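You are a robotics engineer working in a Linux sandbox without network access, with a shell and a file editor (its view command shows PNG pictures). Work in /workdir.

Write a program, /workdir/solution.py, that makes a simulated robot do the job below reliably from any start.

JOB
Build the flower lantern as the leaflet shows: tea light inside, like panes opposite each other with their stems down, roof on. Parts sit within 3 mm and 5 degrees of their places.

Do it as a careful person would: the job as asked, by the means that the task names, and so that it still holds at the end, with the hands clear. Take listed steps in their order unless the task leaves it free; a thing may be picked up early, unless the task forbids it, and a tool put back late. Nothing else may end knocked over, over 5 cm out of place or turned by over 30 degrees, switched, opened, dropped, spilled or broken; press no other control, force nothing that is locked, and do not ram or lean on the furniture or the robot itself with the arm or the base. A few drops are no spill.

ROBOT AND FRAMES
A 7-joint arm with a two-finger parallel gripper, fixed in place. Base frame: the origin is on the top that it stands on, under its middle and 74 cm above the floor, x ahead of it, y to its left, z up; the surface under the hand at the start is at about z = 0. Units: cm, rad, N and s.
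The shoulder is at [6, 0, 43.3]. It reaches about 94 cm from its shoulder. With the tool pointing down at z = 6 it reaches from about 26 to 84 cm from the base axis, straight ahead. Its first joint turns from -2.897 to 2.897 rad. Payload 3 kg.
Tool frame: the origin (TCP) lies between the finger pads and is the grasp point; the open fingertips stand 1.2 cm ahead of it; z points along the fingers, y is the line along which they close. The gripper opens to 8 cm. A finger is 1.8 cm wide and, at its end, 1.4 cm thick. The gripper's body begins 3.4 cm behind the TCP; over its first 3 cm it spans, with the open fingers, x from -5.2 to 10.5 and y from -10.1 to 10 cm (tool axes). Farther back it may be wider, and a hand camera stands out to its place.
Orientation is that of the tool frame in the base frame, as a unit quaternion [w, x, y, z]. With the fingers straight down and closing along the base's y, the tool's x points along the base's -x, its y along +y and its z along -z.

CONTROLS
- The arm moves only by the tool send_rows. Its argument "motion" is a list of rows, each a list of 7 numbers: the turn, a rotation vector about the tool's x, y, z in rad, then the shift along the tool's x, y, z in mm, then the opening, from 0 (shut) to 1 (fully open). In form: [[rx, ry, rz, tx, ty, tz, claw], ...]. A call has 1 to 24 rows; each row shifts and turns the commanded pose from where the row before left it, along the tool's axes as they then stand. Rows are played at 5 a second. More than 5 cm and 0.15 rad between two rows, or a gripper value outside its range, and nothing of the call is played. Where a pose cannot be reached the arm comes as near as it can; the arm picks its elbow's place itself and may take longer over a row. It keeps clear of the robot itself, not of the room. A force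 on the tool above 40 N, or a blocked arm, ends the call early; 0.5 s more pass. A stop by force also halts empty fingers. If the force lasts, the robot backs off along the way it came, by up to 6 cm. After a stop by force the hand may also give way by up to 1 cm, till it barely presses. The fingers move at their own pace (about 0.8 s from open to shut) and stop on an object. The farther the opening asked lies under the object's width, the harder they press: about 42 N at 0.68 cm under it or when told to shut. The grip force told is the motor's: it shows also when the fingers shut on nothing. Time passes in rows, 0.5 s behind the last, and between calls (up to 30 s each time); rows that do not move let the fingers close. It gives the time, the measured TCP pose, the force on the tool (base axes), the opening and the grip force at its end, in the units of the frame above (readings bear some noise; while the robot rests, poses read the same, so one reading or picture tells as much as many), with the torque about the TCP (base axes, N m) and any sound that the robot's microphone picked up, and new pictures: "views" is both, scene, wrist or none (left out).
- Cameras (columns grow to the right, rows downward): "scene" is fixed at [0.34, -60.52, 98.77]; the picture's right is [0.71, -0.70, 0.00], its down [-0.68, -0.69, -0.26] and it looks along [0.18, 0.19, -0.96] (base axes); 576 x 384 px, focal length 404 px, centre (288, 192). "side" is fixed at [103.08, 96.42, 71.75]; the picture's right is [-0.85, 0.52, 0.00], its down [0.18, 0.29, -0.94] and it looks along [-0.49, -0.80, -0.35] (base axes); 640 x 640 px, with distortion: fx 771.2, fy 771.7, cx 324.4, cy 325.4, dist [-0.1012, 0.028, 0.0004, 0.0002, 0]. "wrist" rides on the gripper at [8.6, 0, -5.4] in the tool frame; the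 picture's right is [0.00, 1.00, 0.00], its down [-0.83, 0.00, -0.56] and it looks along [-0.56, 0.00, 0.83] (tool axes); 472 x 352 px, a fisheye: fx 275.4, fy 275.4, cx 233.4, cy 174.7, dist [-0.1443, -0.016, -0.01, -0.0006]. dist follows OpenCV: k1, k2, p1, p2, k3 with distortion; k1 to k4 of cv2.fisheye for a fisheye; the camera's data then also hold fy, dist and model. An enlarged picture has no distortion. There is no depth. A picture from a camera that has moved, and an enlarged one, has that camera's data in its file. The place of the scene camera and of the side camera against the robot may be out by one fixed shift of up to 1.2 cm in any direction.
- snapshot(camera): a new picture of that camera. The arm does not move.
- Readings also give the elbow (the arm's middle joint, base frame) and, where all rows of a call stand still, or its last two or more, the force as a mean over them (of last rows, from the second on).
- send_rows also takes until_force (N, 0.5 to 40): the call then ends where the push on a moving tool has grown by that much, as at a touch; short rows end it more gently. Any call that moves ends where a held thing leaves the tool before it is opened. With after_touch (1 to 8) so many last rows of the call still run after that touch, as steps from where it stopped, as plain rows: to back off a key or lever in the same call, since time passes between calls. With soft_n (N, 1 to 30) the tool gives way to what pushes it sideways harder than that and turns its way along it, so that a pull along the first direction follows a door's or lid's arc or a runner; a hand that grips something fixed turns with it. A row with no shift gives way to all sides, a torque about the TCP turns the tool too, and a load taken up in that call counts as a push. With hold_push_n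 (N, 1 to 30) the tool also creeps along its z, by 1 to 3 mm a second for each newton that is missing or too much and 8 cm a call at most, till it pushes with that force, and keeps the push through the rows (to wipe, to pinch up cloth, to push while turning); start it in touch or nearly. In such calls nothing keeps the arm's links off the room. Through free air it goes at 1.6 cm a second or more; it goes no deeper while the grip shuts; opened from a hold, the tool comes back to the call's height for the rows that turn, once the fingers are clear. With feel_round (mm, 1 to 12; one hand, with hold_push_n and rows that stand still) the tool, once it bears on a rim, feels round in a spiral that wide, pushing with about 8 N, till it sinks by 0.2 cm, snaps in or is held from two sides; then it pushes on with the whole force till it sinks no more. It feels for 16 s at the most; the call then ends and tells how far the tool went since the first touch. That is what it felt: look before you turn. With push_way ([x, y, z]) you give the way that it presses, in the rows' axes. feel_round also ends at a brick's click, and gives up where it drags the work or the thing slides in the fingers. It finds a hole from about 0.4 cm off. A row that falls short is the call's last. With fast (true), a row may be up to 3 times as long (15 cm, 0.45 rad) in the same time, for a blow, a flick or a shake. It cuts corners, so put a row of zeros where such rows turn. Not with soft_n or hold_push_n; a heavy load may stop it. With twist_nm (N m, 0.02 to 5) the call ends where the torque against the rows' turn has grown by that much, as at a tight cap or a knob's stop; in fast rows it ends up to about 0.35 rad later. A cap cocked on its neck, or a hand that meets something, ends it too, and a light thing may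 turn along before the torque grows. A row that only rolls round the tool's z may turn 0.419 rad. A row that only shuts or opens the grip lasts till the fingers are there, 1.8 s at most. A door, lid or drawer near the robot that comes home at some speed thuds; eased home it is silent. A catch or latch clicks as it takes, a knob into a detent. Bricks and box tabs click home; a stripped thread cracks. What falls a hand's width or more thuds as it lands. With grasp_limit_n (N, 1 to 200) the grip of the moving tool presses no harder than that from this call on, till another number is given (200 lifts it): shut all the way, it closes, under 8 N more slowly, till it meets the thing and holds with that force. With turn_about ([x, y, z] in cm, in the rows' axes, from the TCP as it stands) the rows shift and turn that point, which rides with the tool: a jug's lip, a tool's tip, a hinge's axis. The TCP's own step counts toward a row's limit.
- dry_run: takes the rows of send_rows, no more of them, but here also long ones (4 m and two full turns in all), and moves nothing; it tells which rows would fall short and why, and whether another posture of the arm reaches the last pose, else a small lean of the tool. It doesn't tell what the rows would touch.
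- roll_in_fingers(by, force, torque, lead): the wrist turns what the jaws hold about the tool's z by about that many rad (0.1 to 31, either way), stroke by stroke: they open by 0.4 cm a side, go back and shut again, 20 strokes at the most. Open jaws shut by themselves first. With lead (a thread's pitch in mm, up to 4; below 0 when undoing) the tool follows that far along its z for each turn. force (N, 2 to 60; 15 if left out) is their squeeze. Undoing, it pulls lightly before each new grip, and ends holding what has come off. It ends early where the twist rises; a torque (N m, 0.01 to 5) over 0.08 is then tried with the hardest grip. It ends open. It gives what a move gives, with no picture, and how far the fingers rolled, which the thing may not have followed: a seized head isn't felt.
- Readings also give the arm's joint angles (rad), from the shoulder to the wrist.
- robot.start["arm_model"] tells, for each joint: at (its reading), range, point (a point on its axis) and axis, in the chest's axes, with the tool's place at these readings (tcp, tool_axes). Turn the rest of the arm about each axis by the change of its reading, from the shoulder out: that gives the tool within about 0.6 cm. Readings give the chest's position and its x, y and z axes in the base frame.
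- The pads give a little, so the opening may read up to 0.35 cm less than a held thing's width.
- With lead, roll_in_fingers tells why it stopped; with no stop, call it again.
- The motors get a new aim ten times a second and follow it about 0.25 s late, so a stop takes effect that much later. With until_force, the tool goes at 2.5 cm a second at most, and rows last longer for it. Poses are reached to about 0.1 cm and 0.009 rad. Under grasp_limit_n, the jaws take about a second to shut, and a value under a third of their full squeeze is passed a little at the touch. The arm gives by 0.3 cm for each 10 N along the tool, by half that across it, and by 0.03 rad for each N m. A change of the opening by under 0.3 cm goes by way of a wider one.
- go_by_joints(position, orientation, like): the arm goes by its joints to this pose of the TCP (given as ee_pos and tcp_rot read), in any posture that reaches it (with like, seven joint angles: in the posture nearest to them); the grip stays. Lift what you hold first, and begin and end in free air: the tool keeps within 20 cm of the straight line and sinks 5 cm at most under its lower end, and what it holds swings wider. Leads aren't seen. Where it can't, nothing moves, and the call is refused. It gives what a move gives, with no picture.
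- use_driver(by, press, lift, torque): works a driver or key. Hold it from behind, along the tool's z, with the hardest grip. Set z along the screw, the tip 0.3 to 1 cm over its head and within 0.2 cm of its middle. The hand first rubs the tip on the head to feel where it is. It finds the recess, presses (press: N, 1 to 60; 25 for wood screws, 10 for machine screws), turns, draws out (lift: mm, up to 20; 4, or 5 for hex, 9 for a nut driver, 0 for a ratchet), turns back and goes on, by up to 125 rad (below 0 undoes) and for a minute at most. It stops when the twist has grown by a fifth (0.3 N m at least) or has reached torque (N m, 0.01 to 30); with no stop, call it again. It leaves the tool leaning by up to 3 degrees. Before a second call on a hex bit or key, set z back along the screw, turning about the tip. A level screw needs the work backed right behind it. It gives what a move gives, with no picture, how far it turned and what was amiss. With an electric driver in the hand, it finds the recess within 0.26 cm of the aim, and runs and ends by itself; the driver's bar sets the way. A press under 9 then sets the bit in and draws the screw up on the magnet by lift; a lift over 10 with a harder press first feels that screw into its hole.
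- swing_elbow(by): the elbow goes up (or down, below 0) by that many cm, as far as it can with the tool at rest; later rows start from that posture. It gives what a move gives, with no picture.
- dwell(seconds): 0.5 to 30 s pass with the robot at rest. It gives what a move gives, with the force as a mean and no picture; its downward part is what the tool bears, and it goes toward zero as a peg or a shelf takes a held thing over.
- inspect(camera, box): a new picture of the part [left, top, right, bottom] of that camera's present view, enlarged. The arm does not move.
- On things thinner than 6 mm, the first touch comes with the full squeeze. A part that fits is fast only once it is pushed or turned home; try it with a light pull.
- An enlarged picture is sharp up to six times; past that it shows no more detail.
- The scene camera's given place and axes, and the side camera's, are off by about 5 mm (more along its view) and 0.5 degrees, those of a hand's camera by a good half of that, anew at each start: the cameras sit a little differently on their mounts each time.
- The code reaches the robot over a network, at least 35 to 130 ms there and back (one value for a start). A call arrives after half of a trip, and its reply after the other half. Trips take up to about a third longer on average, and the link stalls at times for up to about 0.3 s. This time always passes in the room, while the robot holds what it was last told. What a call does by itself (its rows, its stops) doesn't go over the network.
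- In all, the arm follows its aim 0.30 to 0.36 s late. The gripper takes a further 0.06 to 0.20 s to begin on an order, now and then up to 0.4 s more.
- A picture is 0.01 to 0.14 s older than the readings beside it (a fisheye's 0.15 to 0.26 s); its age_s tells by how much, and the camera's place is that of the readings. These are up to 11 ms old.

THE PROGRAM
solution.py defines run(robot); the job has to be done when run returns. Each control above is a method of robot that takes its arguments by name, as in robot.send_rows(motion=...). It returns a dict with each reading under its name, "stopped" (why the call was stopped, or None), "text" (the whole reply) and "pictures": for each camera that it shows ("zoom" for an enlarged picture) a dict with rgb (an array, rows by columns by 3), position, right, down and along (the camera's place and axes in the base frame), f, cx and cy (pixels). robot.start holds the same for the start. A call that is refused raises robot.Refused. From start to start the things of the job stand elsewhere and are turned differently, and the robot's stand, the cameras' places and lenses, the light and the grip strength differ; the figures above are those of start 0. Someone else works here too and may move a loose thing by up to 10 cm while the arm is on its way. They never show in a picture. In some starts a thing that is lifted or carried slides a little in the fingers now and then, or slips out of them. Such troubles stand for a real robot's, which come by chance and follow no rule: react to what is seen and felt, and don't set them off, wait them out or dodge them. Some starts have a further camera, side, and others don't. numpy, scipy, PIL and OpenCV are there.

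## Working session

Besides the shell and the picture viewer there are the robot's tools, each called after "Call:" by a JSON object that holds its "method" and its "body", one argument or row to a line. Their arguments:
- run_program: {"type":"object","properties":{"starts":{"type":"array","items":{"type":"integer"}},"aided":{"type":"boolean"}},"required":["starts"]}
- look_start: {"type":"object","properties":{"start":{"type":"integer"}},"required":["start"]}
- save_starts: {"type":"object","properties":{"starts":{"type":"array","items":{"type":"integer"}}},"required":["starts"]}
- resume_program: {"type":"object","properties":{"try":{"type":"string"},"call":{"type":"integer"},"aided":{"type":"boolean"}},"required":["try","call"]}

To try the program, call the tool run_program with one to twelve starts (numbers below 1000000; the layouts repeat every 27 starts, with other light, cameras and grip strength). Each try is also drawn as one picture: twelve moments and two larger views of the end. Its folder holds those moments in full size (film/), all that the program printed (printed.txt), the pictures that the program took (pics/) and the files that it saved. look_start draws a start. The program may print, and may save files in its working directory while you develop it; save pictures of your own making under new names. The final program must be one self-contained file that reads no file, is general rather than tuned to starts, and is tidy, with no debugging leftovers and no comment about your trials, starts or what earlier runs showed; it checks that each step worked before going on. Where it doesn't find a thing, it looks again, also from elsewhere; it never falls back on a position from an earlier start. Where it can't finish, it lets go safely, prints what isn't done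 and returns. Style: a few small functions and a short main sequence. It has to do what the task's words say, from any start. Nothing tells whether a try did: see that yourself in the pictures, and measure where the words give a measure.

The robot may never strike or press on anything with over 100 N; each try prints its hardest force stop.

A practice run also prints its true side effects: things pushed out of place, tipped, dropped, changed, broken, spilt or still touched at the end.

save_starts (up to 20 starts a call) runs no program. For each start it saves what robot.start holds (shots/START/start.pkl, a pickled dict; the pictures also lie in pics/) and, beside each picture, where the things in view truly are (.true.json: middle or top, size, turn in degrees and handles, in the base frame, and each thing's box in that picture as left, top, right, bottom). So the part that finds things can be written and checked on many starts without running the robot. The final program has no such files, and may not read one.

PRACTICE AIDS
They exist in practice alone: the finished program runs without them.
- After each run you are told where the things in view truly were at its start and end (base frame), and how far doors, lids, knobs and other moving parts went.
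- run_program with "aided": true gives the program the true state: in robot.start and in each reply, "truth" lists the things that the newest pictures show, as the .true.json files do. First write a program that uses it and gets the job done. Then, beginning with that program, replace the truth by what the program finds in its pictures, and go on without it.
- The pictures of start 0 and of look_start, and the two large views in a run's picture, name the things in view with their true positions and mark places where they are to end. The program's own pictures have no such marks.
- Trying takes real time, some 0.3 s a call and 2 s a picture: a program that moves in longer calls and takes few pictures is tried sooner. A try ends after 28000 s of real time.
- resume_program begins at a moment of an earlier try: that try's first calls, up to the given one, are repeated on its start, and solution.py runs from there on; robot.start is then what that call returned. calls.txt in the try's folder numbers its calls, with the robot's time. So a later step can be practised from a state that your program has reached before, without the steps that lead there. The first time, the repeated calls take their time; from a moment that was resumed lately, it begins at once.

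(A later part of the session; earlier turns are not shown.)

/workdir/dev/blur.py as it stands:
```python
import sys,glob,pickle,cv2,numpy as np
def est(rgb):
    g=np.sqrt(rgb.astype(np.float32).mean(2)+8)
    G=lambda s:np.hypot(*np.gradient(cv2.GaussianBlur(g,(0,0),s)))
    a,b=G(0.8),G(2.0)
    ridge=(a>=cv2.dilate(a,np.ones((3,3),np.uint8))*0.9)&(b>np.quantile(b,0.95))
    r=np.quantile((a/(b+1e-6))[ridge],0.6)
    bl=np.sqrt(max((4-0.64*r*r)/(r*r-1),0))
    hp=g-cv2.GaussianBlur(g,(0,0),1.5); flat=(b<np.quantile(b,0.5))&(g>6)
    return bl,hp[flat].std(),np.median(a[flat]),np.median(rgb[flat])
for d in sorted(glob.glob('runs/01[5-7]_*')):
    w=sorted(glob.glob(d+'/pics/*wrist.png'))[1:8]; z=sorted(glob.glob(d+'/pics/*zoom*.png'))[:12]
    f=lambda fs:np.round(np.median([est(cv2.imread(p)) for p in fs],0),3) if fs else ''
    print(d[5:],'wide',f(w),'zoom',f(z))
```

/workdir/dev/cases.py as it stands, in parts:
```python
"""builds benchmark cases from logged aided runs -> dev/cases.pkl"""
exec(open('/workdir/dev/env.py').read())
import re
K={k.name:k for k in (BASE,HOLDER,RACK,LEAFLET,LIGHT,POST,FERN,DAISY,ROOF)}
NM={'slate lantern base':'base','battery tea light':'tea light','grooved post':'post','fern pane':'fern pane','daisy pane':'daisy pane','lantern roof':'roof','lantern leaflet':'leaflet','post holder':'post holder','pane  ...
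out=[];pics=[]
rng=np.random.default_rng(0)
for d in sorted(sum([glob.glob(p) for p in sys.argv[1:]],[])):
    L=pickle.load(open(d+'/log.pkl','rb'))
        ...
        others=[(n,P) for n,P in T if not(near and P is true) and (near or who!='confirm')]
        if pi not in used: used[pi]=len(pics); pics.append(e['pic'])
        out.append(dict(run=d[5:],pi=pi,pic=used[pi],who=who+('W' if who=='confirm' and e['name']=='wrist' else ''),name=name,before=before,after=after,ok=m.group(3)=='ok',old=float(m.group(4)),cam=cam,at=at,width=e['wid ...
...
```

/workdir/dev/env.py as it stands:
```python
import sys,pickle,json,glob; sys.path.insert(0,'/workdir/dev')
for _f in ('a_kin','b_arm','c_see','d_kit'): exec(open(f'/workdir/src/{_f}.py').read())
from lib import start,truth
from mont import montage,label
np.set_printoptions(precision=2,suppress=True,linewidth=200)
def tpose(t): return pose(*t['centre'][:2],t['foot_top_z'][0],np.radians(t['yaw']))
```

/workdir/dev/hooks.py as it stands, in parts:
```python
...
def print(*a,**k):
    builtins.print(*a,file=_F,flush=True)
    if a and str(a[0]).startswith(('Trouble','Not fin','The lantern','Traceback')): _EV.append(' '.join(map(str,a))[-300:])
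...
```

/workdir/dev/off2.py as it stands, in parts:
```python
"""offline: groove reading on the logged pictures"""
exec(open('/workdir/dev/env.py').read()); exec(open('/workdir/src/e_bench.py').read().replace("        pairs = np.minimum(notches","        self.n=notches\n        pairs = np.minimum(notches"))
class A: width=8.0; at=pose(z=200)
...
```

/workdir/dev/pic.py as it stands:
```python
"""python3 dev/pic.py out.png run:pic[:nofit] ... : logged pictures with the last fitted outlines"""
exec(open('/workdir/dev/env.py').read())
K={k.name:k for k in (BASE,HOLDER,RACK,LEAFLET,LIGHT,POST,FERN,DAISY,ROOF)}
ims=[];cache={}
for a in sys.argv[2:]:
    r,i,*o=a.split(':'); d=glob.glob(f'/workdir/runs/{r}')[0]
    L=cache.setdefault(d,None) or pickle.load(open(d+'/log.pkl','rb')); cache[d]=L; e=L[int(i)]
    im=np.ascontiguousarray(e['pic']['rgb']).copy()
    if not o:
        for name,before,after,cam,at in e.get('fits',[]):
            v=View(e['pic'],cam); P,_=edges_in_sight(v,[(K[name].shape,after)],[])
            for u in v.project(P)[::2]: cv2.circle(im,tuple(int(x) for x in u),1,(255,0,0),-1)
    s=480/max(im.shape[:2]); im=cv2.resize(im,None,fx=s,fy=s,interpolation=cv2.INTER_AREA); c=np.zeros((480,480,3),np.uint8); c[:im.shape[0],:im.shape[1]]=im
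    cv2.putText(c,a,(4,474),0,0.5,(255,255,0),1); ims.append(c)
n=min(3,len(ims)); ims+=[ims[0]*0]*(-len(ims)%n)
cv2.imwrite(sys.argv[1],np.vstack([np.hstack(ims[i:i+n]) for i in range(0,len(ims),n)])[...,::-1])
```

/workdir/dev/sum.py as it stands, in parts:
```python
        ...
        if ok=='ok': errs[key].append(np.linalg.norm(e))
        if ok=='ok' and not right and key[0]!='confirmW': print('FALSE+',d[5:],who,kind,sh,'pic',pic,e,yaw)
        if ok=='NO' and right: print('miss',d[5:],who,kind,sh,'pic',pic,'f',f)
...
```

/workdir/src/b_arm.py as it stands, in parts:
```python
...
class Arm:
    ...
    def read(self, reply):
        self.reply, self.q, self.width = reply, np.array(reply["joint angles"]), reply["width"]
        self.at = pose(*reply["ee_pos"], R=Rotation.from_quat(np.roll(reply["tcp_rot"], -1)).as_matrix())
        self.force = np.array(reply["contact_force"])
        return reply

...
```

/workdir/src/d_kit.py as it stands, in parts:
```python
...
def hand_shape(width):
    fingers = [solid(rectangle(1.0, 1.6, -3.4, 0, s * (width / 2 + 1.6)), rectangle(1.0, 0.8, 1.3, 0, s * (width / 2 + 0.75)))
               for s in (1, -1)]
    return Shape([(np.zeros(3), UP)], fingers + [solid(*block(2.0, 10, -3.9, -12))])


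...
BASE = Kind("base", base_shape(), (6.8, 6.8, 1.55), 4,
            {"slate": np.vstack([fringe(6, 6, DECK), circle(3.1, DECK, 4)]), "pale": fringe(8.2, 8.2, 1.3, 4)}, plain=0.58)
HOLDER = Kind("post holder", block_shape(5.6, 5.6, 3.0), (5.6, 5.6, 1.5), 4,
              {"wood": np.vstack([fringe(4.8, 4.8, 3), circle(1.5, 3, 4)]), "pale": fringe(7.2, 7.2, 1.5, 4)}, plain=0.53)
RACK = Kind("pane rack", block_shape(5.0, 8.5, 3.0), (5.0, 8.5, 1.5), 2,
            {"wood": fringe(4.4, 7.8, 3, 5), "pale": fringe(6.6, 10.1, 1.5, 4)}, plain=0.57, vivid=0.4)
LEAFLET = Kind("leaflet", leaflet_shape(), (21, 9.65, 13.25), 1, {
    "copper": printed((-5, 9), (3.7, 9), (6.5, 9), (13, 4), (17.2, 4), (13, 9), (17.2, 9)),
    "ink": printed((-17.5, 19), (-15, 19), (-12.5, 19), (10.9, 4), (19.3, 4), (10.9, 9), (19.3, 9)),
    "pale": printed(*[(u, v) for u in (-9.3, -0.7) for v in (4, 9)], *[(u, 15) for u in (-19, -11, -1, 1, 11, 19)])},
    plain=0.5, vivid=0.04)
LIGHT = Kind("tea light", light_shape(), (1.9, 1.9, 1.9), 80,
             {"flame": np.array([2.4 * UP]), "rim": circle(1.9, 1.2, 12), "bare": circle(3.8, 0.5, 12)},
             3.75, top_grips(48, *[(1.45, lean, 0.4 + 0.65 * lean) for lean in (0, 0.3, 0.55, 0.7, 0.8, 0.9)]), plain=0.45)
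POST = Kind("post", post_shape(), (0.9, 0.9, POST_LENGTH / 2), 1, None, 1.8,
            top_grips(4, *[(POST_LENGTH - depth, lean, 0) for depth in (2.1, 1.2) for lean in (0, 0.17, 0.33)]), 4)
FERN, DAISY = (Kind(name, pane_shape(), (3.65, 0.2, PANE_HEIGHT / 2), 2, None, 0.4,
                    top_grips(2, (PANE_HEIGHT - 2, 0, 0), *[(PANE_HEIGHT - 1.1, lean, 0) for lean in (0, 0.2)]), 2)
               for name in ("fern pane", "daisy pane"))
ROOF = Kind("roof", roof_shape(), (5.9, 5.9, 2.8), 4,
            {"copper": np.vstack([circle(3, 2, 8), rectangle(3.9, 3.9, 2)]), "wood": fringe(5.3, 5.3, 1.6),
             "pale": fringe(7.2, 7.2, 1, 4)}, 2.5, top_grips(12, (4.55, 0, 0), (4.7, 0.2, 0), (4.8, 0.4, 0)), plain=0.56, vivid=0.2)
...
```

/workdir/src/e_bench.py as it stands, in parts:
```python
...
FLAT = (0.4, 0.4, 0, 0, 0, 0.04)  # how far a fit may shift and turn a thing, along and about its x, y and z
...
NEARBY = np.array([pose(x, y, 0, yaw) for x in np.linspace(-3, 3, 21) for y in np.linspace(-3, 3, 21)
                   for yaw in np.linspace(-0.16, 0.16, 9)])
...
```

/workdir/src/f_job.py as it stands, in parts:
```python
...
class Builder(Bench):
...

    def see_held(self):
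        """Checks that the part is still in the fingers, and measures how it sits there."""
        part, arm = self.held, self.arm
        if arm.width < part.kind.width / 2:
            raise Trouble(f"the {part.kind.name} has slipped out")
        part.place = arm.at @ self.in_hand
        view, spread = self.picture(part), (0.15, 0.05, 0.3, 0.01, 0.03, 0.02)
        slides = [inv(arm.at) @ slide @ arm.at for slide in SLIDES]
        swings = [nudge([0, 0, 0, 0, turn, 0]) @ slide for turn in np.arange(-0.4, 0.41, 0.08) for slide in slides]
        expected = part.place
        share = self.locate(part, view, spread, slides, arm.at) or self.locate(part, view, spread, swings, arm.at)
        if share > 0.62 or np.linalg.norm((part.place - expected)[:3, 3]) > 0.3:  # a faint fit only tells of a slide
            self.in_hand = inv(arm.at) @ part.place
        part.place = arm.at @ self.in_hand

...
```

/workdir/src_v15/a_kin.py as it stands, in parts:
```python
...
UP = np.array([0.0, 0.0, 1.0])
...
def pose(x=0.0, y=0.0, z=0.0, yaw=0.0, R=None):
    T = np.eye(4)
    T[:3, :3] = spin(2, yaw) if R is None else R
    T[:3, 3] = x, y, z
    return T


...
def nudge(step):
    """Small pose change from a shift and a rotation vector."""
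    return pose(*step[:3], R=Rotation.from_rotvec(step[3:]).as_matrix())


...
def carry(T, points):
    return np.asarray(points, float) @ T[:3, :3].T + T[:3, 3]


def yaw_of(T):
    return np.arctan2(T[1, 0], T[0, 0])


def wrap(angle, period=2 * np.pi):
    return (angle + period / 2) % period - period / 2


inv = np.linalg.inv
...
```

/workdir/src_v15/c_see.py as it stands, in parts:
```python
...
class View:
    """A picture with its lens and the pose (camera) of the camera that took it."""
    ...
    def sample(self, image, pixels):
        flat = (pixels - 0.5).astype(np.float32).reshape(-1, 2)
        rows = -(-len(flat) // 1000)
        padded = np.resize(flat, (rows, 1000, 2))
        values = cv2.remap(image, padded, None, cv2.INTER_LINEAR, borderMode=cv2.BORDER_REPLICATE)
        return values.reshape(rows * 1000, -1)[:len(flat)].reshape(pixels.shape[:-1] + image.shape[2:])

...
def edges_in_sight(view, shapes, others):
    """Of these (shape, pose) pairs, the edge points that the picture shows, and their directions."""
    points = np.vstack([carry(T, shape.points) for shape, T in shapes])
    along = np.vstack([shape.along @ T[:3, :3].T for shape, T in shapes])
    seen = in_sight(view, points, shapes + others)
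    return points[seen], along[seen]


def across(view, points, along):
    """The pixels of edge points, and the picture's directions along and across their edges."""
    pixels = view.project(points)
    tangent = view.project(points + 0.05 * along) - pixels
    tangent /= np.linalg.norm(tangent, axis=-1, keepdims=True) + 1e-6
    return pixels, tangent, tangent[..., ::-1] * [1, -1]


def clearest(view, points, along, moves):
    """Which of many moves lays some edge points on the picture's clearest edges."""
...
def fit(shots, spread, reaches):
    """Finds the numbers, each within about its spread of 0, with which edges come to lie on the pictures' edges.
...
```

```bash
cd /workdir; mkdir -p /tmp/cp; sed -i "s#if pi not in used: used\[pi\]=len(pics); pics.append(e\['pic'\])#if pi not in used: used[pi]=f'/tmp/cp/{d[5:]}_{pi}.pkl'; pickle.dump(e['pic'],open(used[pi],'wb'))#" dev/cases.py; python3 dev/cases.py 'runs/01[457]_*'; df -h /tmp /workdir | tail -2
cat > dev/prof.py <<'EOF'
exec(open('/workdir/dev/env.py').read()); exec(open('/workdir/src/e_bench.py').read())
exec(open('/workdir/dev/blur.py').read().split('for d in')[0])
cv2.setNumThreads(1)
K={k.name:k for k in (BASE,HOLDER,RACK,LEAFLET,LIGHT,POST,FERN,DAISY,ROOF)}
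C,_=pickle.load(open('dev/cases.pkl','rb')); part=int(sys.argv[1]); rng=np.random.default_rng(part); out=[]; cur=None
for c in C:
    if hash(c['pi'])%2!=part: continue
    if c['pic']!=cur:
        cur=c['pic']; pic=pickle.load(open(cur,'rb'))
        extra=rng.choice([0,0,0.6]); 
        if extra: pic=dict(pic,rgb=cv2.GaussianBlur(np.asarray(pic['rgb']),(0,0),extra))
        bl=est(np.asarray(pic['rgb']))[0]; v=View(pic,c['cam'])
    v.camera=c['cam']; k=K[c['name']]; hid=[(K[n].shape,P) for n,P in c['others']]+[(hand_shape(c['width']),c['at'])]
    if bl>1.3: continue
    shapes=lambda P:[(k.shape,P)]+[(K[n].shape,P@Q) for n,Q in c['fam']]
    mid=lambda P:carry(P,k.half[2]*UP)
    starts=[c['after']]
    if c['who']=='confirmW' and not c['ok']:
        starts=[c['after']@NEARBY[clearest(v,*edges_in_sight(v,shapes(c['after']),hid),c['after']@NEARBY@inv(c['after']))]]
    elif c['who']!='confirmW' and rng.random()<0.6:
        a=rng.uniform(0,6.3); r=rng.uniform(1,3); starts.append(c['after']@pose(r*np.cos(a),r*np.sin(a)*(c['who']!='see_held'),-rng.uniform(0,1.5)*(c['who']=='see_held')))
    for j,P in enumerate(starts):
        sp=np.array(FLAT if 'confirm' in c['who'] or c['name'] in('post holder','pane rack') else (0.15,0.15,0.2*(c['who'] in('see_held','seated')),0.003,0.003,0.03)); free=np.eye(6)[np.flatnonzero(sp)]
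        mv=lambda x:P@nudge(x@free)@inv(P)
        pts,al=edges_in_sight(v,shapes(P),hid)
        if len(pts)<15: continue
        x,sh=fit([(v,pts,al,mv)],free@sp,(4,3,2,2) if c['who']=='confirmW' else (12,8,5,3,2,2) if j or not c['ok'] else (2,2))
        F=mv(x)@P; err=99 if c['true'] is None else np.linalg.norm(mid(F)-mid(c['true']))
        dy=0 if c['true'] is None else abs(wrap(yaw_of(F)-yaw_of(c['true']),2*np.pi/max(k.turns,4 if k is POST else 1)))
        sel=rng.permutation(len(pts))[:300]; p=carry(mv(x),pts[sel]); a=al[sel]@mv(x)[:3,:3].T
        px,t,n=across(v,p,a); steps=np.arange(-9,10)/2
        S=[v.sample(v.smooth,(px+s*t)[:,None]+steps[:,None]*n[:,None]) for s in (-1.5,0,1.5)]
        strip=sum(S)/3; cn=np.linalg.norm(strip[:,2:]-strip[:,:-2],axis=-1); ct=np.linalg.norm(S[2]-S[0],axis=-1)[:,1:-1]/3
        out.append(dict(run=c['run'],pi=c['pi'],who=c['who'],name=c['name'].replace('fern ','').replace('daisy ',''),err=err,dy=dy,sh=sh,bl=bl,cn=cn.astype(np.float16),ct=ct.astype(np.float16),ppc=(v.f/np.linalg.norm(p-v.camera[:3,3],axis=1)).astype(np.float16),syn=j))
pickle.dump(out,open(f'/tmp/prof{part}.pkl','wb')); print(len(out))
EOF
export OMP_NUM_THREADS=1 OPENBLAS_NUM_THREADS=1; time (python3 dev/prof.py 0 & python3 dev/prof.py 1; wait)
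```

```text
3032 0
/dev/vda        252G  5.7G   76G   8% /
/dev/vda        252G  5.7G   76G   8% /
1957
2266
real	1m32.101s
user	2m16.923s
sys	0m8.312s
```

```bash
cd /workdir; cat > dev/meas.py <<'EOF'
import pickle,numpy as np,collections,sys
np.set_printoptions(precision=2,suppress=True,linewidth=200)
D=sum([pickle.load(open(f'/tmp/prof{i}.pkl','rb')) for i in (0,1)],[])
off=np.arange(-7,8)/2
def measure(d,knee,blur,tolpx,tolcm,ori,rel=0):
    cn=d['cn'].astype(np.float32); ct=d['ct'].astype(np.float32)[:,1:-1]
    l,m,r=cn[:,:-2],cn[:,1:-1],cn[:,2:]
    pk=(m>=l)&(m>r); o=off+0.25*np.clip((r-l)/np.maximum(2*m-l-r,1e-6),-1,1)
    c=np.maximum(m-ori*ct,0)*(np.sqrt(d['bl']**2+0.8)/1.1 if blur else 1)
    s=pk*c*c/(c*c+knee**2)
    tol=np.maximum(tolpx,tolcm*d['ppc'].astype(np.float32))[:,None]
    return float((s*(np.abs(o)<tol)).max(1).mean())
def label(d):
    lim=(1.0,1.6) if 'confirm' in d['who'] else (0.35,0.6)
    if d['name']=='leaflet': lim=(1.8,3)
    return 1 if d['err']<lim[0] and d['dy']<0.08 else 0 if d['err']>lim[1] or d['dy']>0.2 else None
def report(f,verbose=0):
    G=collections.defaultdict(lambda:([],[]))
    for d in D:
        y=label(d)
        if y is not None: G[d['who'],d['name']][y].append(f(d))
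    ds=[]
    for k in sorted(G):
        n,p=map(np.sort,G[k])
        if len(n)>3:
            dp=(np.quantile(p,0.03)-np.quantile(n,0.95))/(np.median(p)-np.median(n)); ds.append(dp)
        if verbose: print(*k,'pos',len(p),p[:3],'%.2f'%np.median(p),'neg',len(n),n[::-1][:4],'%.2f'%np.median(n) if len(n) else '','sep %.2f'%dp)
    return np.mean(ds),np.array(ds)
if __name__=='__main__':
  for a in [(0.2,0,1.2,0,0),(0.2,1,1.2,0,0),(0.12,1,1.2,0,0),(0.2,1,1.2,0,1),(0.12,1,1.2,0,1),(0.12,1,1.2,0,2),(0.07,1,1.2,0,2),(0.12,1,1.2,0.06,2),(0.12,1,1.0,0.06,2),(0.2,1,1.2,0.06,2),(0.12,1,1.2,0.09,2),(0.12,0,1.2,0.06,2),(0.12,1,1.2,0.06,3)]:
    m,ds=report(lambda d:measure(d,*a)); print(a,'%.3f'%m,(ds*100).astype(int))
  report(lambda d:measure(d,0.2,0,1.2,0,0),1)
EOF
python3 dev/meas.py
```

```text
(0.2, 0, 1.2, 0, 0) 0.185 [ 32  57 -13 -63 -52 -13   0  19  40  13  24   0  28 -32  25  48  25   0  42  28  52  63  56  10   5  10  45  17  31  12  59]
(0.2, 1, 1.2, 0, 0) 0.203 [ 34  56 -15 -54 -52  -6   3  19  41  16  28   3  28 -35  25  45  24   5  43  29  50  67  55  12   6  16  40  18  35  19  63]
(0.12, 1, 1.2, 0, 0) 0.185 [ 41  59 -14 -62 -58  -9   2  17  37  12  28  -2  27 -44  26  44  20   8  40  27  50  65  57  15   7  16  37  16  29  17  59]
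(0.2, 1, 1.2, 0, 1) 0.262 [ 27  53 -13 -16 -23   0   0  44  30  19  39  34  41  -8  26  47  31  11  46  32  50  68  54  12   2  20  30  29  36  20  61]
(0.12, 1, 1.2, 0, 1) 0.270 [ 34  56  -7 -17 -26   1   0  42  31  13  44  39  38  -3  27  47  28  16  46  30  51  69  56  13   5  19  28  27  35  23  60]
(0.12, 1, 1.2, 0, 2) 0.264 [ 31  53  -8  -5 -13  -1   1  52  19  15  38  21  43  -1  27  47  29  16  45  31  49  68  54   7   2  21  27  29  33  19  60]
(0.07, 1, 1.2, 0, 2) 0.267 [ 35  55  -4  -6 -13   0   1  50  18  14  36  25  40   3  24  45  28  21  45  30  48  68  56   8   3  21  25  29  34  19  59]
(0.12, 1, 1.2, 0.06, 2) 0.298 [ 28  62  -8  -5 -13  -2   1  47  19  15  38  21  43  -1  37  59  42  37  44  34  65  70  63   8  15  22  27  29  35  15  66]
(0.12, 1, 1.0, 0.06, 2) 0.286 [ 28  62 -11  -9 -16  -7  -4  48  18  17  29  19  45  -1  37  59  40  37  41  34  65  64  63   8  14  32  28  31  26  15  64]
(0.2, 1, 1.2, 0.06, 2) 0.286 [ 25  60 -14  -4 -13  -5   1  48  19  23  38  13  44  -7  36  56  44  28  45  37  62  69  61   3  11  23  32  31  33  12  65]
(0.12, 1, 1.2, 0.09, 2) 0.303 [ 28  52  -2  -5 -15  -4   1  54  19  15  38  21  43  -1  45  55  52  32  46  38  66  68  55   7  22  24  31  31  39  12  63]
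(0.12, 0, 1.2, 0.06, 2) 0.286 [ 27  62  -6  -6 -14  -5   1  48  18  13  38  18  43  -6  36  57  40  30  44  37  64  69  62   5  15  18  30  29  33  12  65]
(0.12, 1, 1.2, 0.06, 3) 0.284 [ 25  63  -7   2 -12  -5   0  52  12  23  31   8  42   1  33  56  42  34  43  34  63  67  57  -1   9  24  32  31  35  13  63]
at_home pane pos 21 [0.55 0.63 0.64] 0.81 neg 14 [0.45 0.41 0.35 0.35] 0.28 sep 0.32
at_home post pos 23 [0.64 0.69 0.73] 0.84 neg 12 [0.29 0.25 0.19 0.13] 0.12 sep 0.57
at_home roof pos 5 [0.74 0.8  0.81] 0.81 neg 1 [0.23] 0.23 sep 0.57
at_home tea light pos 6 [0.56 0.68 0.72] 0.73 neg 3 [0.22 0.1  0.07] 0.10 sep 0.57
confirm base pos 66 [0.2  0.24 0.35] 0.77 neg 27 [0.7  0.43 0.41 0.37] 0.18 sep -0.14
confirm leaflet pos 31 [0.34 0.35 0.42] 0.70 neg 4 [0.5  0.49 0.43 0.14] 0.46 sep -0.64
confirm pane rack pos 56 [0.26 0.33 0.46] 0.68 neg 33 [0.71 0.66 0.6  0.48] 0.28 sep -0.52
confirm post holder pos 54 [0.23 0.37 0.5 ] 0.77 neg 38 [0.61 0.54 0.51 0.45] 0.24 sep -0.14
confirm roof pos 58 [0.39 0.42 0.44] 0.75 neg 20 [0.53 0.43 0.4  0.39] 0.27 sep -0.00
confirm tea light pos 32 [0.28 0.58 0.63] 0.80 neg 17 [0.46 0.42 0.26 0.21] 0.10 sep 0.19
confirmW base pos 63 [0.47 0.68 0.69] 0.93 neg 47 [0.72 0.5  0.45 0.41] 0.30 sep 0.40
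confirmW leaflet pos 28 [0.48 0.52 0.55] 0.65 neg 164 [0.67 0.55 0.54 0.52] 0.24 sep 0.14
confirmW pane rack pos 54 [0.66 0.66 0.66] 0.76 neg 178 [0.71 0.66 0.63 0.62] 0.31 sep 0.25
confirmW post holder pos 57 [0.5  0.57 0.63] 0.74 neg 104 [0.74 0.69 0.68 0.65] 0.31 sep -0.00
confirmW roof pos 59 [0.65 0.66 0.7 ] 0.84 neg 128 [0.62 0.6  0.6  0.6 ] 0.35 sep 0.29
confirmW tea light pos 38 [0.67 0.69 0.72] 0.81 neg 57 [0.88 0.79 0.79 0.79] 0.52 sep -0.32
pick pane pos 93 [0.6  0.62 0.62] 0.75 neg 57 [0.56 0.54 0.51 0.47] 0.13 sep 0.25
pick post pos 97 [0.56 0.58 0.64] 0.80 neg 61 [0.42 0.41 0.38 0.35] 0.15 sep 0.48
pick roof pos 24 [0.46 0.52 0.58] 0.75 neg 22 [0.39 0.37 0.36 0.32] 0.24 sep 0.26
pick tea light pos 27 [0.11 0.18 0.31] 0.69 neg 27 [0.18 0.17 0.16 0.15] 0.06 sep -0.00
put base pos 291 [0.56 0.58 0.61] 0.86 neg 174 [0.47 0.47 0.46 0.46] 0.23 sep 0.43
seated pane pos 70 [0.62 0.65 0.65] 0.91 neg 41 [0.54 0.5  0.48 0.48] 0.29 sep 0.28
seated post pos 72 [0.67 0.67 0.68] 0.89 neg 40 [0.42 0.36 0.32 0.32] 0.19 sep 0.52
seated roof pos 17 [0.71 0.75 0.76] 0.81 neg 12 [0.41 0.35 0.34 0.33] 0.25 sep 0.64
seated tea light pos 18 [0.61 0.67 0.67] 0.78 neg 12 [0.3  0.27 0.21 0.18] 0.14 sep 0.56
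see_held pane pos 195 [0.33 0.33 0.5 ] 0.83 neg 112 [0.71 0.7  0.69 0.67] 0.49 sep 0.10
see_held post pos 212 [0.43 0.56 0.6 ] 0.91 neg 117 [0.73 0.7  0.69 0.68] 0.30 sep 0.06
see_held roof pos 49 [0.67 0.67 0.68] 0.82 neg 20 [0.65 0.62 0.56 0.44] 0.32 sep 0.11
see_held tea light pos 61 [0.43 0.49 0.51] 0.71 neg 37 [0.4  0.26 0.24 0.24] 0.15 sep 0.45
take_stock pane pos 149 [0.34 0.4  0.45] 0.78 neg 120 [0.51 0.5  0.44 0.44] 0.25 sep 0.17
take_stock pane rack pos 40 [0.49 0.52 0.53] 0.71 neg 24 [0.43 0.39 0.38 0.38] 0.27 sep 0.31
take_stock post pos 176 [0.42 0.43 0.43] 0.72 neg 96 [0.45 0.45 0.44 0.41] 0.23 sep 0.13
take_stock post holder pos 40 [0.65 0.66 0.69] 0.80 neg 27 [0.38 0.33 0.32 0.29] 0.22 sep 0.59
```

```bash
cd /workdir; python3 - <<'EOF'
import sys; sys.path.insert(0,'dev')
from meas import *
for a in [(0.1,0,1.2,0.075,1.5),(0.1,1,1.2,0.075,1.5),(0.1,0,1.4,0.075,1.5),(0.07,0,1.2,0.075,1.5),(0.1,0,1.2,0.075,1)]:
    m,ds=report(lambda d:measure(d,*a)); print(a,'%.3f'%m)
f=lambda d:measure(d,0.1,0,1.2,0.075,1.5)
report(f,1)
for d in D:
    s=f(d); y=label(d)
    if 'confirm' in d['who'] and (y==0 and s>0.62 and d['name']!='tea light' or y==1 and s<0.55): print(y,d['run'],d['pi'],d['who'],d['name'],'%.2f err %.1f dy %.2f bl %.1f'%(s,d['err'],d['dy'],d['bl']),d['syn'])
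EOF
```

```text
(0.1, 0, 1.2, 0.075, 1.5) 0.305
(0.1, 1, 1.2, 0.075, 1.5) 0.316
(0.1, 0, 1.4, 0.075, 1.5) 0.312
(0.07, 0, 1.2, 0.075, 1.5) 0.307
(0.1, 0, 1.2, 0.075, 1) 0.307
at_home pane pos 21 [0.71 0.73 0.75] 0.85 neg 14 [0.6  0.54 0.49 0.45] 0.37 sep 0.33
at_home post pos 23 [0.87 0.87 0.88] 0.93 neg 12 [0.44 0.4  0.24 0.22] 0.16 sep 0.59
at_home roof pos 5 [0.78 0.88 0.88] 0.88 neg 1 [0.23] 0.23 sep 0.59
at_home tea light pos 6 [0.84 0.88 0.9 ] 0.90 neg 3 [0.3  0.06 0.  ] 0.06 sep 0.59
confirm base pos 66 [0.25 0.25 0.35] 0.77 neg 27 [0.49 0.39 0.35 0.28] 0.16 sep -0.05
confirm leaflet pos 31 [0.27 0.27 0.3 ] 0.68 neg 4 [0.33 0.32 0.27 0.05] 0.29 sep -0.14
confirm pane rack pos 56 [0.24 0.32 0.39] 0.61 neg 33 [0.49 0.49 0.41 0.41] 0.22 sep -0.20
confirm post holder pos 54 [0.16 0.39 0.42] 0.79 neg 38 [0.52 0.46 0.42 0.39] 0.19 sep -0.03
confirm roof pos 58 [0.38 0.38 0.42] 0.76 neg 20 [0.51 0.4  0.38 0.38] 0.24 sep 0.01
confirm tea light pos 32 [0.29 0.64 0.71] 0.83 neg 17 [0.25 0.24 0.19 0.18] 0.05 sep 0.48
confirmW base pos 63 [0.39 0.51 0.52] 0.92 neg 47 [0.47 0.42 0.35 0.35] 0.16 sep 0.22
confirmW leaflet pos 28 [0.44 0.46 0.47] 0.65 neg 164 [0.6  0.54 0.45 0.45] 0.15 sep 0.15
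confirmW pane rack pos 54 [0.51 0.53 0.54] 0.64 neg 178 [0.47 0.44 0.43 0.43] 0.22 sep 0.41
confirmW post holder pos 57 [0.39 0.42 0.5 ] 0.59 neg 104 [0.4  0.4  0.38 0.37] 0.19 sep 0.31
confirmW roof pos 59 [0.6  0.61 0.63] 0.79 neg 128 [0.48 0.47 0.47 0.47] 0.27 sep 0.40
confirmW tea light pos 38 [0.57 0.6  0.65] 0.78 neg 57 [0.66 0.64 0.64 0.62] 0.35 sep -0.05
pick pane pos 93 [0.78 0.79 0.79] 0.85 neg 57 [0.59 0.54 0.51 0.47] 0.16 sep 0.46
pick post pos 97 [0.83 0.85 0.87] 0.95 neg 61 [0.49 0.48 0.47 0.45] 0.21 sep 0.57
pick roof pos 24 [0.65 0.71 0.75] 0.82 neg 22 [0.48 0.41 0.35 0.32] 0.23 sep 0.47
pick tea light pos 27 [0.41 0.42 0.59] 0.91 neg 27 [0.15 0.13 0.13 0.13] 0.06 sep 0.34
put base pos 291 [0.54 0.61 0.63] 0.86 neg 174 [0.51 0.51 0.47 0.44] 0.18 sep 0.47
seated pane pos 70 [0.7  0.76 0.76] 0.92 neg 41 [0.56 0.55 0.54 0.51] 0.33 sep 0.38
seated post pos 72 [0.87 0.88 0.89] 0.96 neg 40 [0.5  0.45 0.4  0.37] 0.23 sep 0.68
seated roof pos 17 [0.79 0.82 0.82] 0.85 neg 12 [0.39 0.32 0.31 0.25] 0.22 sep 0.72
seated tea light pos 18 [0.8  0.82 0.85] 0.90 neg 12 [0.37 0.36 0.3  0.22] 0.14 sep 0.59
see_held pane pos 195 [0.47 0.47 0.61] 0.87 neg 112 [0.78 0.77 0.75 0.74] 0.54 sep 0.09
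see_held post pos 212 [0.58 0.63 0.67] 0.94 neg 117 [0.73 0.72 0.72 0.69] 0.39 sep 0.29
see_held roof pos 49 [0.7  0.71 0.71] 0.86 neg 20 [0.61 0.6  0.51 0.41] 0.31 sep 0.20
see_held tea light pos 61 [0.51 0.51 0.52] 0.79 neg 37 [0.39 0.32 0.28 0.19] 0.09 sep 0.32
take_stock pane pos 149 [0.33 0.36 0.4 ] 0.71 neg 120 [0.42 0.38 0.37 0.37] 0.17 sep 0.31
take_stock pane rack pos 40 [0.5  0.5  0.54] 0.70 neg 24 [0.36 0.34 0.32 0.31] 0.21 sep 0.35
take_stock post pos 176 [0.43 0.44 0.44] 0.74 neg 96 [0.47 0.46 0.45 0.45] 0.21 sep 0.13
take_stock post holder pos 40 [0.76 0.77 0.8 ] 0.86 neg 27 [0.4  0.33 0.33 0.31] 0.20 sep 0.67
1 014_start10 2 confirm pane rack 0.49 err 0.5 dy 0.00 bl 0.3 0
1 014_start14 8 confirm leaflet 0.40 err 1.4 dy 0.03 bl 0.5 1
1 014_start14 24 confirmW post holder 0.54 err 0.2 dy 0.00 bl 0.9 0
1 014_start14 34 confirm base 0.25 err 1.0 dy 0.01 bl 0.8 1
1 014_start21 6 confirmW post holder 0.53 err 0.2 dy 0.01 bl 1.0 0
1 014_start24 4 confirm post holder 0.16 err 0.7 dy 0.04 bl 0.8 1
1 015_start12 0 confirmW leaflet 0.46 err 1.4 dy 0.06 bl 0.8 0
1 015_start16 0 confirmW post holder 0.53 err 0.4 dy 0.01 bl 1.0 0
1 015_start16 20 confirm pane rack 0.51 err 0.4 dy 0.00 bl 0.8 0
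1 015_start18 10 confirmW post holder 0.54 err 0.1 dy 0.00 bl 1.2 0
1 015_start20 2 confirm base 0.51 err 0.8 dy 0.00 bl 0.6 0
1 015_start20 0 confirmW base 0.39 err 0.8 dy 0.01 bl 0.5 0
1 015_start20 6 confirm pane rack 0.50 err 0.7 dy 0.00 bl 0.6 0
1 015_start20 8 confirmW pane rack 0.55 err 0.4 dy 0.01 bl 0.8 0
1 015_start20 16 confirm roof 0.38 err 0.6 dy 0.01 bl 0.8 0
1 015_start20 18 confirm roof 0.42 err 0.6 dy 0.01 bl 0.6 0
1 015_start20 58 confirmW post holder 0.55 err 0.2 dy 0.00 bl 0.8 0
1 015_start3 16 confirmW leaflet 0.47 err 1.6 dy 0.02 bl 0.7 0
1 015_start6 10 confirm leaflet 0.42 err 1.5 dy 0.01 bl 0.6 0
1 015_start7 0 confirmW pane rack 0.53 err 0.2 dy 0.01 bl 0.9 0
1 015_start9 14 confirmW post holder 0.53 err 0.2 dy 0.01 bl 1.1 0
1 017_start10000 0 confirmW post holder 0.52 err 0.2 dy 0.00 bl 0.9 0
1 017_start11005 20 confirmW post holder 0.51 err 0.1 dy 0.01 bl 0.9 0
1 017_start3001 0 confirmW post holder 0.54 err 0.3 dy 0.00 bl 1.0 0
1 017_start3001 8 confirm leaflet 0.42 err 1.6 dy 0.01 bl 0.8 1
1 017_start3001 26 confirmW pane rack 0.55 err 0.1 dy 0.00 bl 1.1 0
1 017_start3001 120 confirm pane rack 0.52 err 0.1 dy 0.00 bl 1.0 0
1 017_start3001 126 confirm pane rack 0.53 err 0.1 dy 0.00 bl 1.0 0
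1 017_start5019 0 confirmW post holder 0.52 err 0.2 dy 0.01 bl 1.3 0
1 017_start6022 0 confirmW post holder 0.39 err 0.6 dy 0.00 bl 1.1 0
1 017_start6022 8 confirm pane rack 0.46 err 0.8 dy 0.01 bl 1.1 0
1 017_start6022 6 confirmW post holder 0.54 err 0.6 dy 0.00 bl 1.1 0
1 017_start6022 12 confirm base 0.35 err 1.0 dy 0.01 bl 1.1 0
1 017_start6022 14 confirm leaflet 0.27 err 1.6 dy 0.05 bl 0.9 1
1 017_start6022 16 confirm pane rack 0.39 err 0.6 dy 0.02 bl 0.8 0
1 017_start6022 20 confirm pane rack 0.52 err 0.3 dy 0.00 bl 0.9 0
1 017_start8025 10 confirm pane rack 0.47 err 0.2 dy 0.01 bl 0.7 0
1 014_start10 9 confirm pane rack 0.55 err 0.4 dy 0.00 bl 0.7 0
1 014_start14 37 confirm roof 0.46 err 1.0 dy 0.00 bl 0.6 1
1 014_start21 11 confirm leaflet 0.27 err 1.7 dy 0.01 bl 1.0 1
1 014_start21 65 confirmW base 0.51 err 0.1 dy 0.00 bl 1.2 0
1 014_start21 69 confirmW base 0.55 err 0.1 dy 0.01 bl 1.2 0
1 014_start24 1 confirm leaflet 0.35 err 1.5 dy 0.04 bl 0.7 1
1 014_start24 5 confirm roof 0.38 err 0.5 dy 0.01 bl 1.0 1
1 014_start4 9 confirm pane rack 0.49 err 0.4 dy 0.00 bl 0.7 0
1 015_start11 1 confirm leaflet 0.47 err 1.3 dy 0.00 bl 0.3 1
1 015_start15 1 confirm base 0.38 err 0.8 dy 0.00 bl 0.5 1
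1 015_start18 3 confirm roof 0.54 err 0.4 dy 0.00 bl 1.2 0
1 015_start18 19 confirmW post holder 0.52 err 0.1 dy 0.00 bl 1.1 0
1 015_start20 11 confirmW post holder 0.50 err 0.3 dy 0.00 bl 0.8 0
1 015_start3 17 confirm leaflet 0.52 err 1.6 dy 0.02 bl 0.5 0
1 015_start6 9 confirmW leaflet 0.44 err 1.7 dy 0.01 bl 1.0 0
1 015_start9 1 confirm base 0.48 err 0.9 dy 0.01 bl 1.0 1
1 017_start10000 3 confirm pane rack 0.52 err 0.5 dy 0.00 bl 1.0 0
1 017_start10000 3 confirm pane rack 0.24 err 1.0 dy 0.00 bl 1.0 1
1 017_start10000 11 confirm roof 0.54 err 0.1 dy 0.01 bl 1.1 0
1 017_start11005 25 confirm roof 0.49 err 0.1 dy 0.01 bl 1.0 0
1 017_start3001 7 confirmW pane rack 0.51 err 0.3 dy 0.00 bl 1.1 0
1 017_start3001 9 confirm pane rack 0.46 err 0.4 dy 0.00 bl 0.9 0
1 017_start3001 7 confirmW post holder 0.51 err 0.4 dy 0.01 bl 0.9 0
1 017_start3001 17 confirm pane rack 0.45 err 0.6 dy 0.00 bl 0.9 0
1 017_start3001 17 confirm pane rack 0.32 err 0.9 dy 0.01 bl 0.9 1
1 017_start3001 31 confirm pane rack 0.46 err 0.1 dy 0.00 bl 0.8 0
1 017_start3001 117 confirmW base 0.52 err 0.1 dy 0.00 bl 1.1 0
1 017_start3001 119 confirm post holder 0.42 err 1.0 dy 0.00 bl 1.3 1
1 017_start3001 123 confirmW pane rack 0.54 err 0.1 dy 0.00 bl 1.0 0
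1 017_start5019 1 confirm leaflet 0.30 err 1.7 dy 0.01 bl 1.0 1
1 017_start5019 5 confirm tea light 0.29 err 1.0 dy 0.01 bl 1.2 1
1 017_start5019 7 confirm pane rack 0.54 err 0.0 dy 0.00 bl 1.1 0
1 017_start5019 15 confirmW post holder 0.54 err 0.1 dy 0.00 bl 1.1 0
1 017_start6022 5 confirm base 0.48 err 0.8 dy 0.00 bl 1.0 0
1 017_start6022 7 confirm base 0.52 err 0.4 dy 0.01 bl 1.2 0
1 017_start6022 9 confirm post holder 0.48 err 0.6 dy 0.01 bl 1.1 0
1 017_start6022 13 confirmW pane rack 0.54 err 0.6 dy 0.01 bl 1.2 0
1 017_start6022 13 confirmW post holder 0.53 err 0.3 dy 0.00 bl 1.2 0
1 017_start6022 17 confirm post holder 0.55 err 0.2 dy 0.00 bl 1.0 0
1 017_start6022 19 confirmW post holder 0.42 err 1.0 dy 0.05 bl 1.0 0
1 017_start6022 21 confirm post holder 0.39 err 0.9 dy 0.02 bl 1.0 0
1 017_start6022 29 confirmW post holder 0.55 err 0.1 dy 0.00 bl 1.2 0
1 017_start8025 1 confirm base 0.52 err 0.1 dy 0.01 bl 0.6 0
1 017_start8025 5 confirm base 0.25 err 0.6 dy 0.00 bl 0.5 1
```

```bash
cd /workdir; sed -n 202,232p runs/017_start3001/log.txt | cut -c1-200; grep CALIB runs/017_*/log.txt; python3 dev/pic.py pics/a1.png 017_start3001:36 017_start3001:37 017_start3001:37:n
```

```text
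PLAN_GRIP tea light h 2.1 lean 0.80 q [-0.43  1.42  0.03  0.86  1.21  0.37  1.55]
   107 send 153.3 [65.54, -13.12, 26.6] F [ 0.2  0.2 -0.2] T [0.02, 0.0, 0.02] w 5.4 0.0  {'hardest press of base, trunk or arm so far': '46 N', 'stops so far': 1}
   108 go_b 156.0 [82.27, -20.45, 1.99] F [ 0.9 -0.6  0.3] T [0.04, 0.2, 0.0] w 5.4 0.0 q [-0.34  1.34  0.13  1.1   0.99  0.31  1.48] dq 0.03  {'hardest press of base, trunk or arm so far': '46 N', 's
   109 go_b 158.2 [82.69, -34.56, 6.51] F [-0.2  0.6  0.2] T [0.01, 0.03, 0.01] w 5.4 0.1 q [-0.44  1.42  0.06  0.86  1.18  0.36  1.56] dq 0.03  {'hardest press of base, trunk or arm so far': '46 N', 
   110 send 160.2 [82.62, -34.62, 6.51] F [-0.  -0.   0.1] T [0.01, 0.02, 0.0] w 5.4 0.1  {'hardest press of base, trunk or arm so far': '46 N', 'stops so far': 1}
LOC pick tea light ok 0.74 pic [36] f404 [ 83.2 -35.2   1.9] d [-0.26 -0.52  0.  ] [-0.  0. -0.] ERR [-0.01  0.11  0.  ] yaw 0.6 tilt 0
   112 send 161.4 [82.55, -35.25, 5.81] F [0.1 0.7 0.8] T [0.0, 0.01, -0.02] w 5.4 0.1  {'hardest press of base, trunk or arm so far': '46 N', 'stops so far': 1}
   113 send 164.0 [82.52, -35.22, 2.08] F [0.8 0.3 0.6] T [-0.02, -0.04, 0.0] w 5.4 0.0  {'hardest press of base, trunk or arm so far': '46 N', 'stops so far': 1}
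   114 send 166.1 [82.52, -35.23, 2.08] F [-0.   0.   0.2] T [0.03, 0.0, -0.04] w 3.58 30.9  {'hardest press of base, trunk or arm so far': '46 N', 'stops so far': 1}
   115 send 168.4 [82.52, -35.28, 6.49] F [-0.3  0.5  0. ] T [-0.02, 0.0, 0.01] w 3.58 31.5  {'hardest press of base, trunk or arm so far': '46 N', 'stops so far': 1}
LOC see_held tea light ok 0.54 pic [37] f254 [ 83.2 -35.2   6.3] d [-0.01  0.01  0.01] [-0.    -0.001  0.   ] ERR [-0.02 -0.03  0.02] yaw 1.6 tilt 0
   117 go_b 170.6 [67.3, -36.18, 7.25] F [ 0.3  0.3 -0.6] T [0.02, 0.01, 0.01] w 3.58 31.1 q [-0.65  1.07  0.02  1.38  0.8   0.82  0.93] dq 0.01  {'hardest press of base, trunk or arm so far': '46 N',
   118 go_b 172.5 [42.57, -30.31, 12.36] F [-0.2  0.2 -1. ] T [-0.02, 0.0, 0.02] w 3.58 30.6 q [-0.81  0.71 -0.03  1.92  0.46  1.27  0.28] dq 0.03  {'hardest press of base, trunk or arm so far': '46 N
   119 go_b 173.5 [42.6, -30.29, 8.32] F [-0.7  0.2  0.1] T [0.03, -0.01, -0.01] w 3.58 30.0 q [-0.87  0.8   0.03  1.87  0.43  1.2   0.28] dq 0.01  {'hardest press of base, trunk or arm so far': '46 N
   120 dwel 174.7 [42.61, -30.3, 8.34] F [-0.  -0.2 -0.2] T [0.04, -0.02, -0.03] w 3.58 30.7  {'hardest press of base, trunk or arm so far': '46 N', 'stops so far': 1}
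LOC see_held tea light ok 0.57 pic [38] f254 [ 42.5 -29.6   8.6] d [ 0.05 -0.01  0.46] [-0. -0.  0.] ERR [0.04 0.02 0.42] yaw 1.6 tilt 0
LOC put base ok 0.87 pic [39] f271 [ 42.5 -29.6   1.6] d [0.05 0.01 0.  ] [ 0.     0.    -0.001] ERR [-0.06 -0.02 -0.05] yaw -0.3 tilt 0
   123 send 177.2 [42.66, -30.36, 5.24] F [ 0.3 -0.4 -0.4] T [0.04, 0.03, -0.02] w 3.58 31.0  {'hardest press of base, trunk or arm so far': '46 N', 'stops so far': 1}
   124 send 178.3 [42.66, -30.36, 5.25] F [-0.2 -0.2 -0.1] T [-0.02, 0.03, 0.0] w 3.58 31.2  {'hardest press of base, trunk or arm so far': '46 N', 'stops so far': 1}
   125 send 179.5 [42.61, -30.32, 5.06] F [-0.5  0.2  0.9] T [0.04, 0.02, 0.0] w 3.58 30.6  {'hardest press of base, trunk or arm so far': '46 N', 'stops so far': 1}
   126 send 181.5 [42.61, -30.32, 4.68] F [-0.2  0.7  0.2] T [-0.02, 0.0, 0.0] w 3.58 31.0 stopped in row 7: the force on the tool changed by as much a {'hardest press of base, trunk or arm so far': '
LOWER False tea light [0.02 0.   0.46] yaw -0.1 up [-0.003 -0.002]
   127 send 183.0 [42.56, -30.34, 6.06] F [-0.1  0.3  0.3] T [0.0, 0.06, 0.01] w 3.58 30.5  {'hardest press of base, trunk or arm so far': '46 N', 'stops so far': 1}
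LOC see_held tea light ok 0.58 pic [40] f234 [ 42.5 -29.6   6.4] d [-0.01  0.    0.01] [-0.    -0.001  0.   ] ERR [-0.02  0.07  0.45] yaw 1.6 tilt 0
LOC put base ok 0.93 pic [41] f218 [ 42.5 -29.6   1.6] d [0.02 0.03 0.  ] [0. 0. 0.] ERR [-0.05  0.02 -0.05] yaw -0.3 tilt 0
   130 send 184.8 [42.45, -30.28, 5.31] F [-0.9 -1.1 -1. ] T [0.0, -0.01, -0.02] w 3.58 30.9  {'hardest press of base, trunk or arm so far': '46 N', 'stops so far': 1}
   131 send 185.9 [42.61, -30.25, 5.21] F [ 0.9 -1.3  0.7] T [-0.03, 0.0, 0.02] w 3.58 30.6  {'hardest press of base, trunk or arm so far': '46 N', 'stops so far': 1}
   132 send 187.0 [42.67, -30.32, 5.11] F [0.  0.7 0.7] T [0.0, 0.01, 0.0] w 3.58 31.3  {'hardest press of base, trunk or arm so far': '46 N', 'stops so far': 1}
   133 send 188.1 [42.68, -30.31, 5.1] F [-0.8  0.7  2.9] T [0.0, 0.01, 0.02] w 3.58 30.8  {'hardest press of base, trunk or arm so far': '46 N', 'stops so far': 1}
   134 send 190.0 [42.62, -30.32, 4.68] F [0.  1.7 1.6] T [0.02, 0.05, 0.02] w 3.58 30.8 stopped in row 6: the force on the tool changed by as much a {'hardest press of base, trunk or arm so far': '46
LOWER False tea light [-0.02  0.01  0.46] yaw 0.0 up [0.003 0.002]
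runs/017_start10000/log.txt:CALIBRATE [ 8.843 -0.097 -5.671] ERR [-0.02  0.02 -0.05] yaw -0.2 tilt 0
runs/017_start11005/log.txt:CALIBRATE [ 8.717 -0.088 -5.718] ERR [ 0.   -0.01 -0.05] yaw 0.1 tilt 0
runs/017_start3001/log.txt:CALIBRATE [ 8.992 -0.1   -5.651] ERR [-0.03  0.02 -0.05] yaw -0.2 tilt 0
runs/017_start5019/log.txt:CALIBRATE [ 8.514  0.122 -5.475] ERR [ 0.05 -0.02 -0.05] yaw -0.1 tilt 0
runs/017_start6022/log.txt:CALIBRATE [ 8.846 -0.215 -6.129] ERR [ 0.05 -0.02 -0.05] yaw -0.3 tilt 0
runs/017_start8025/log.txt:CALIBRATE [ 8.996  0.213 -5.765] ERR [ 0.01  0.02 -0.05] yaw 0.6 tilt 0
```

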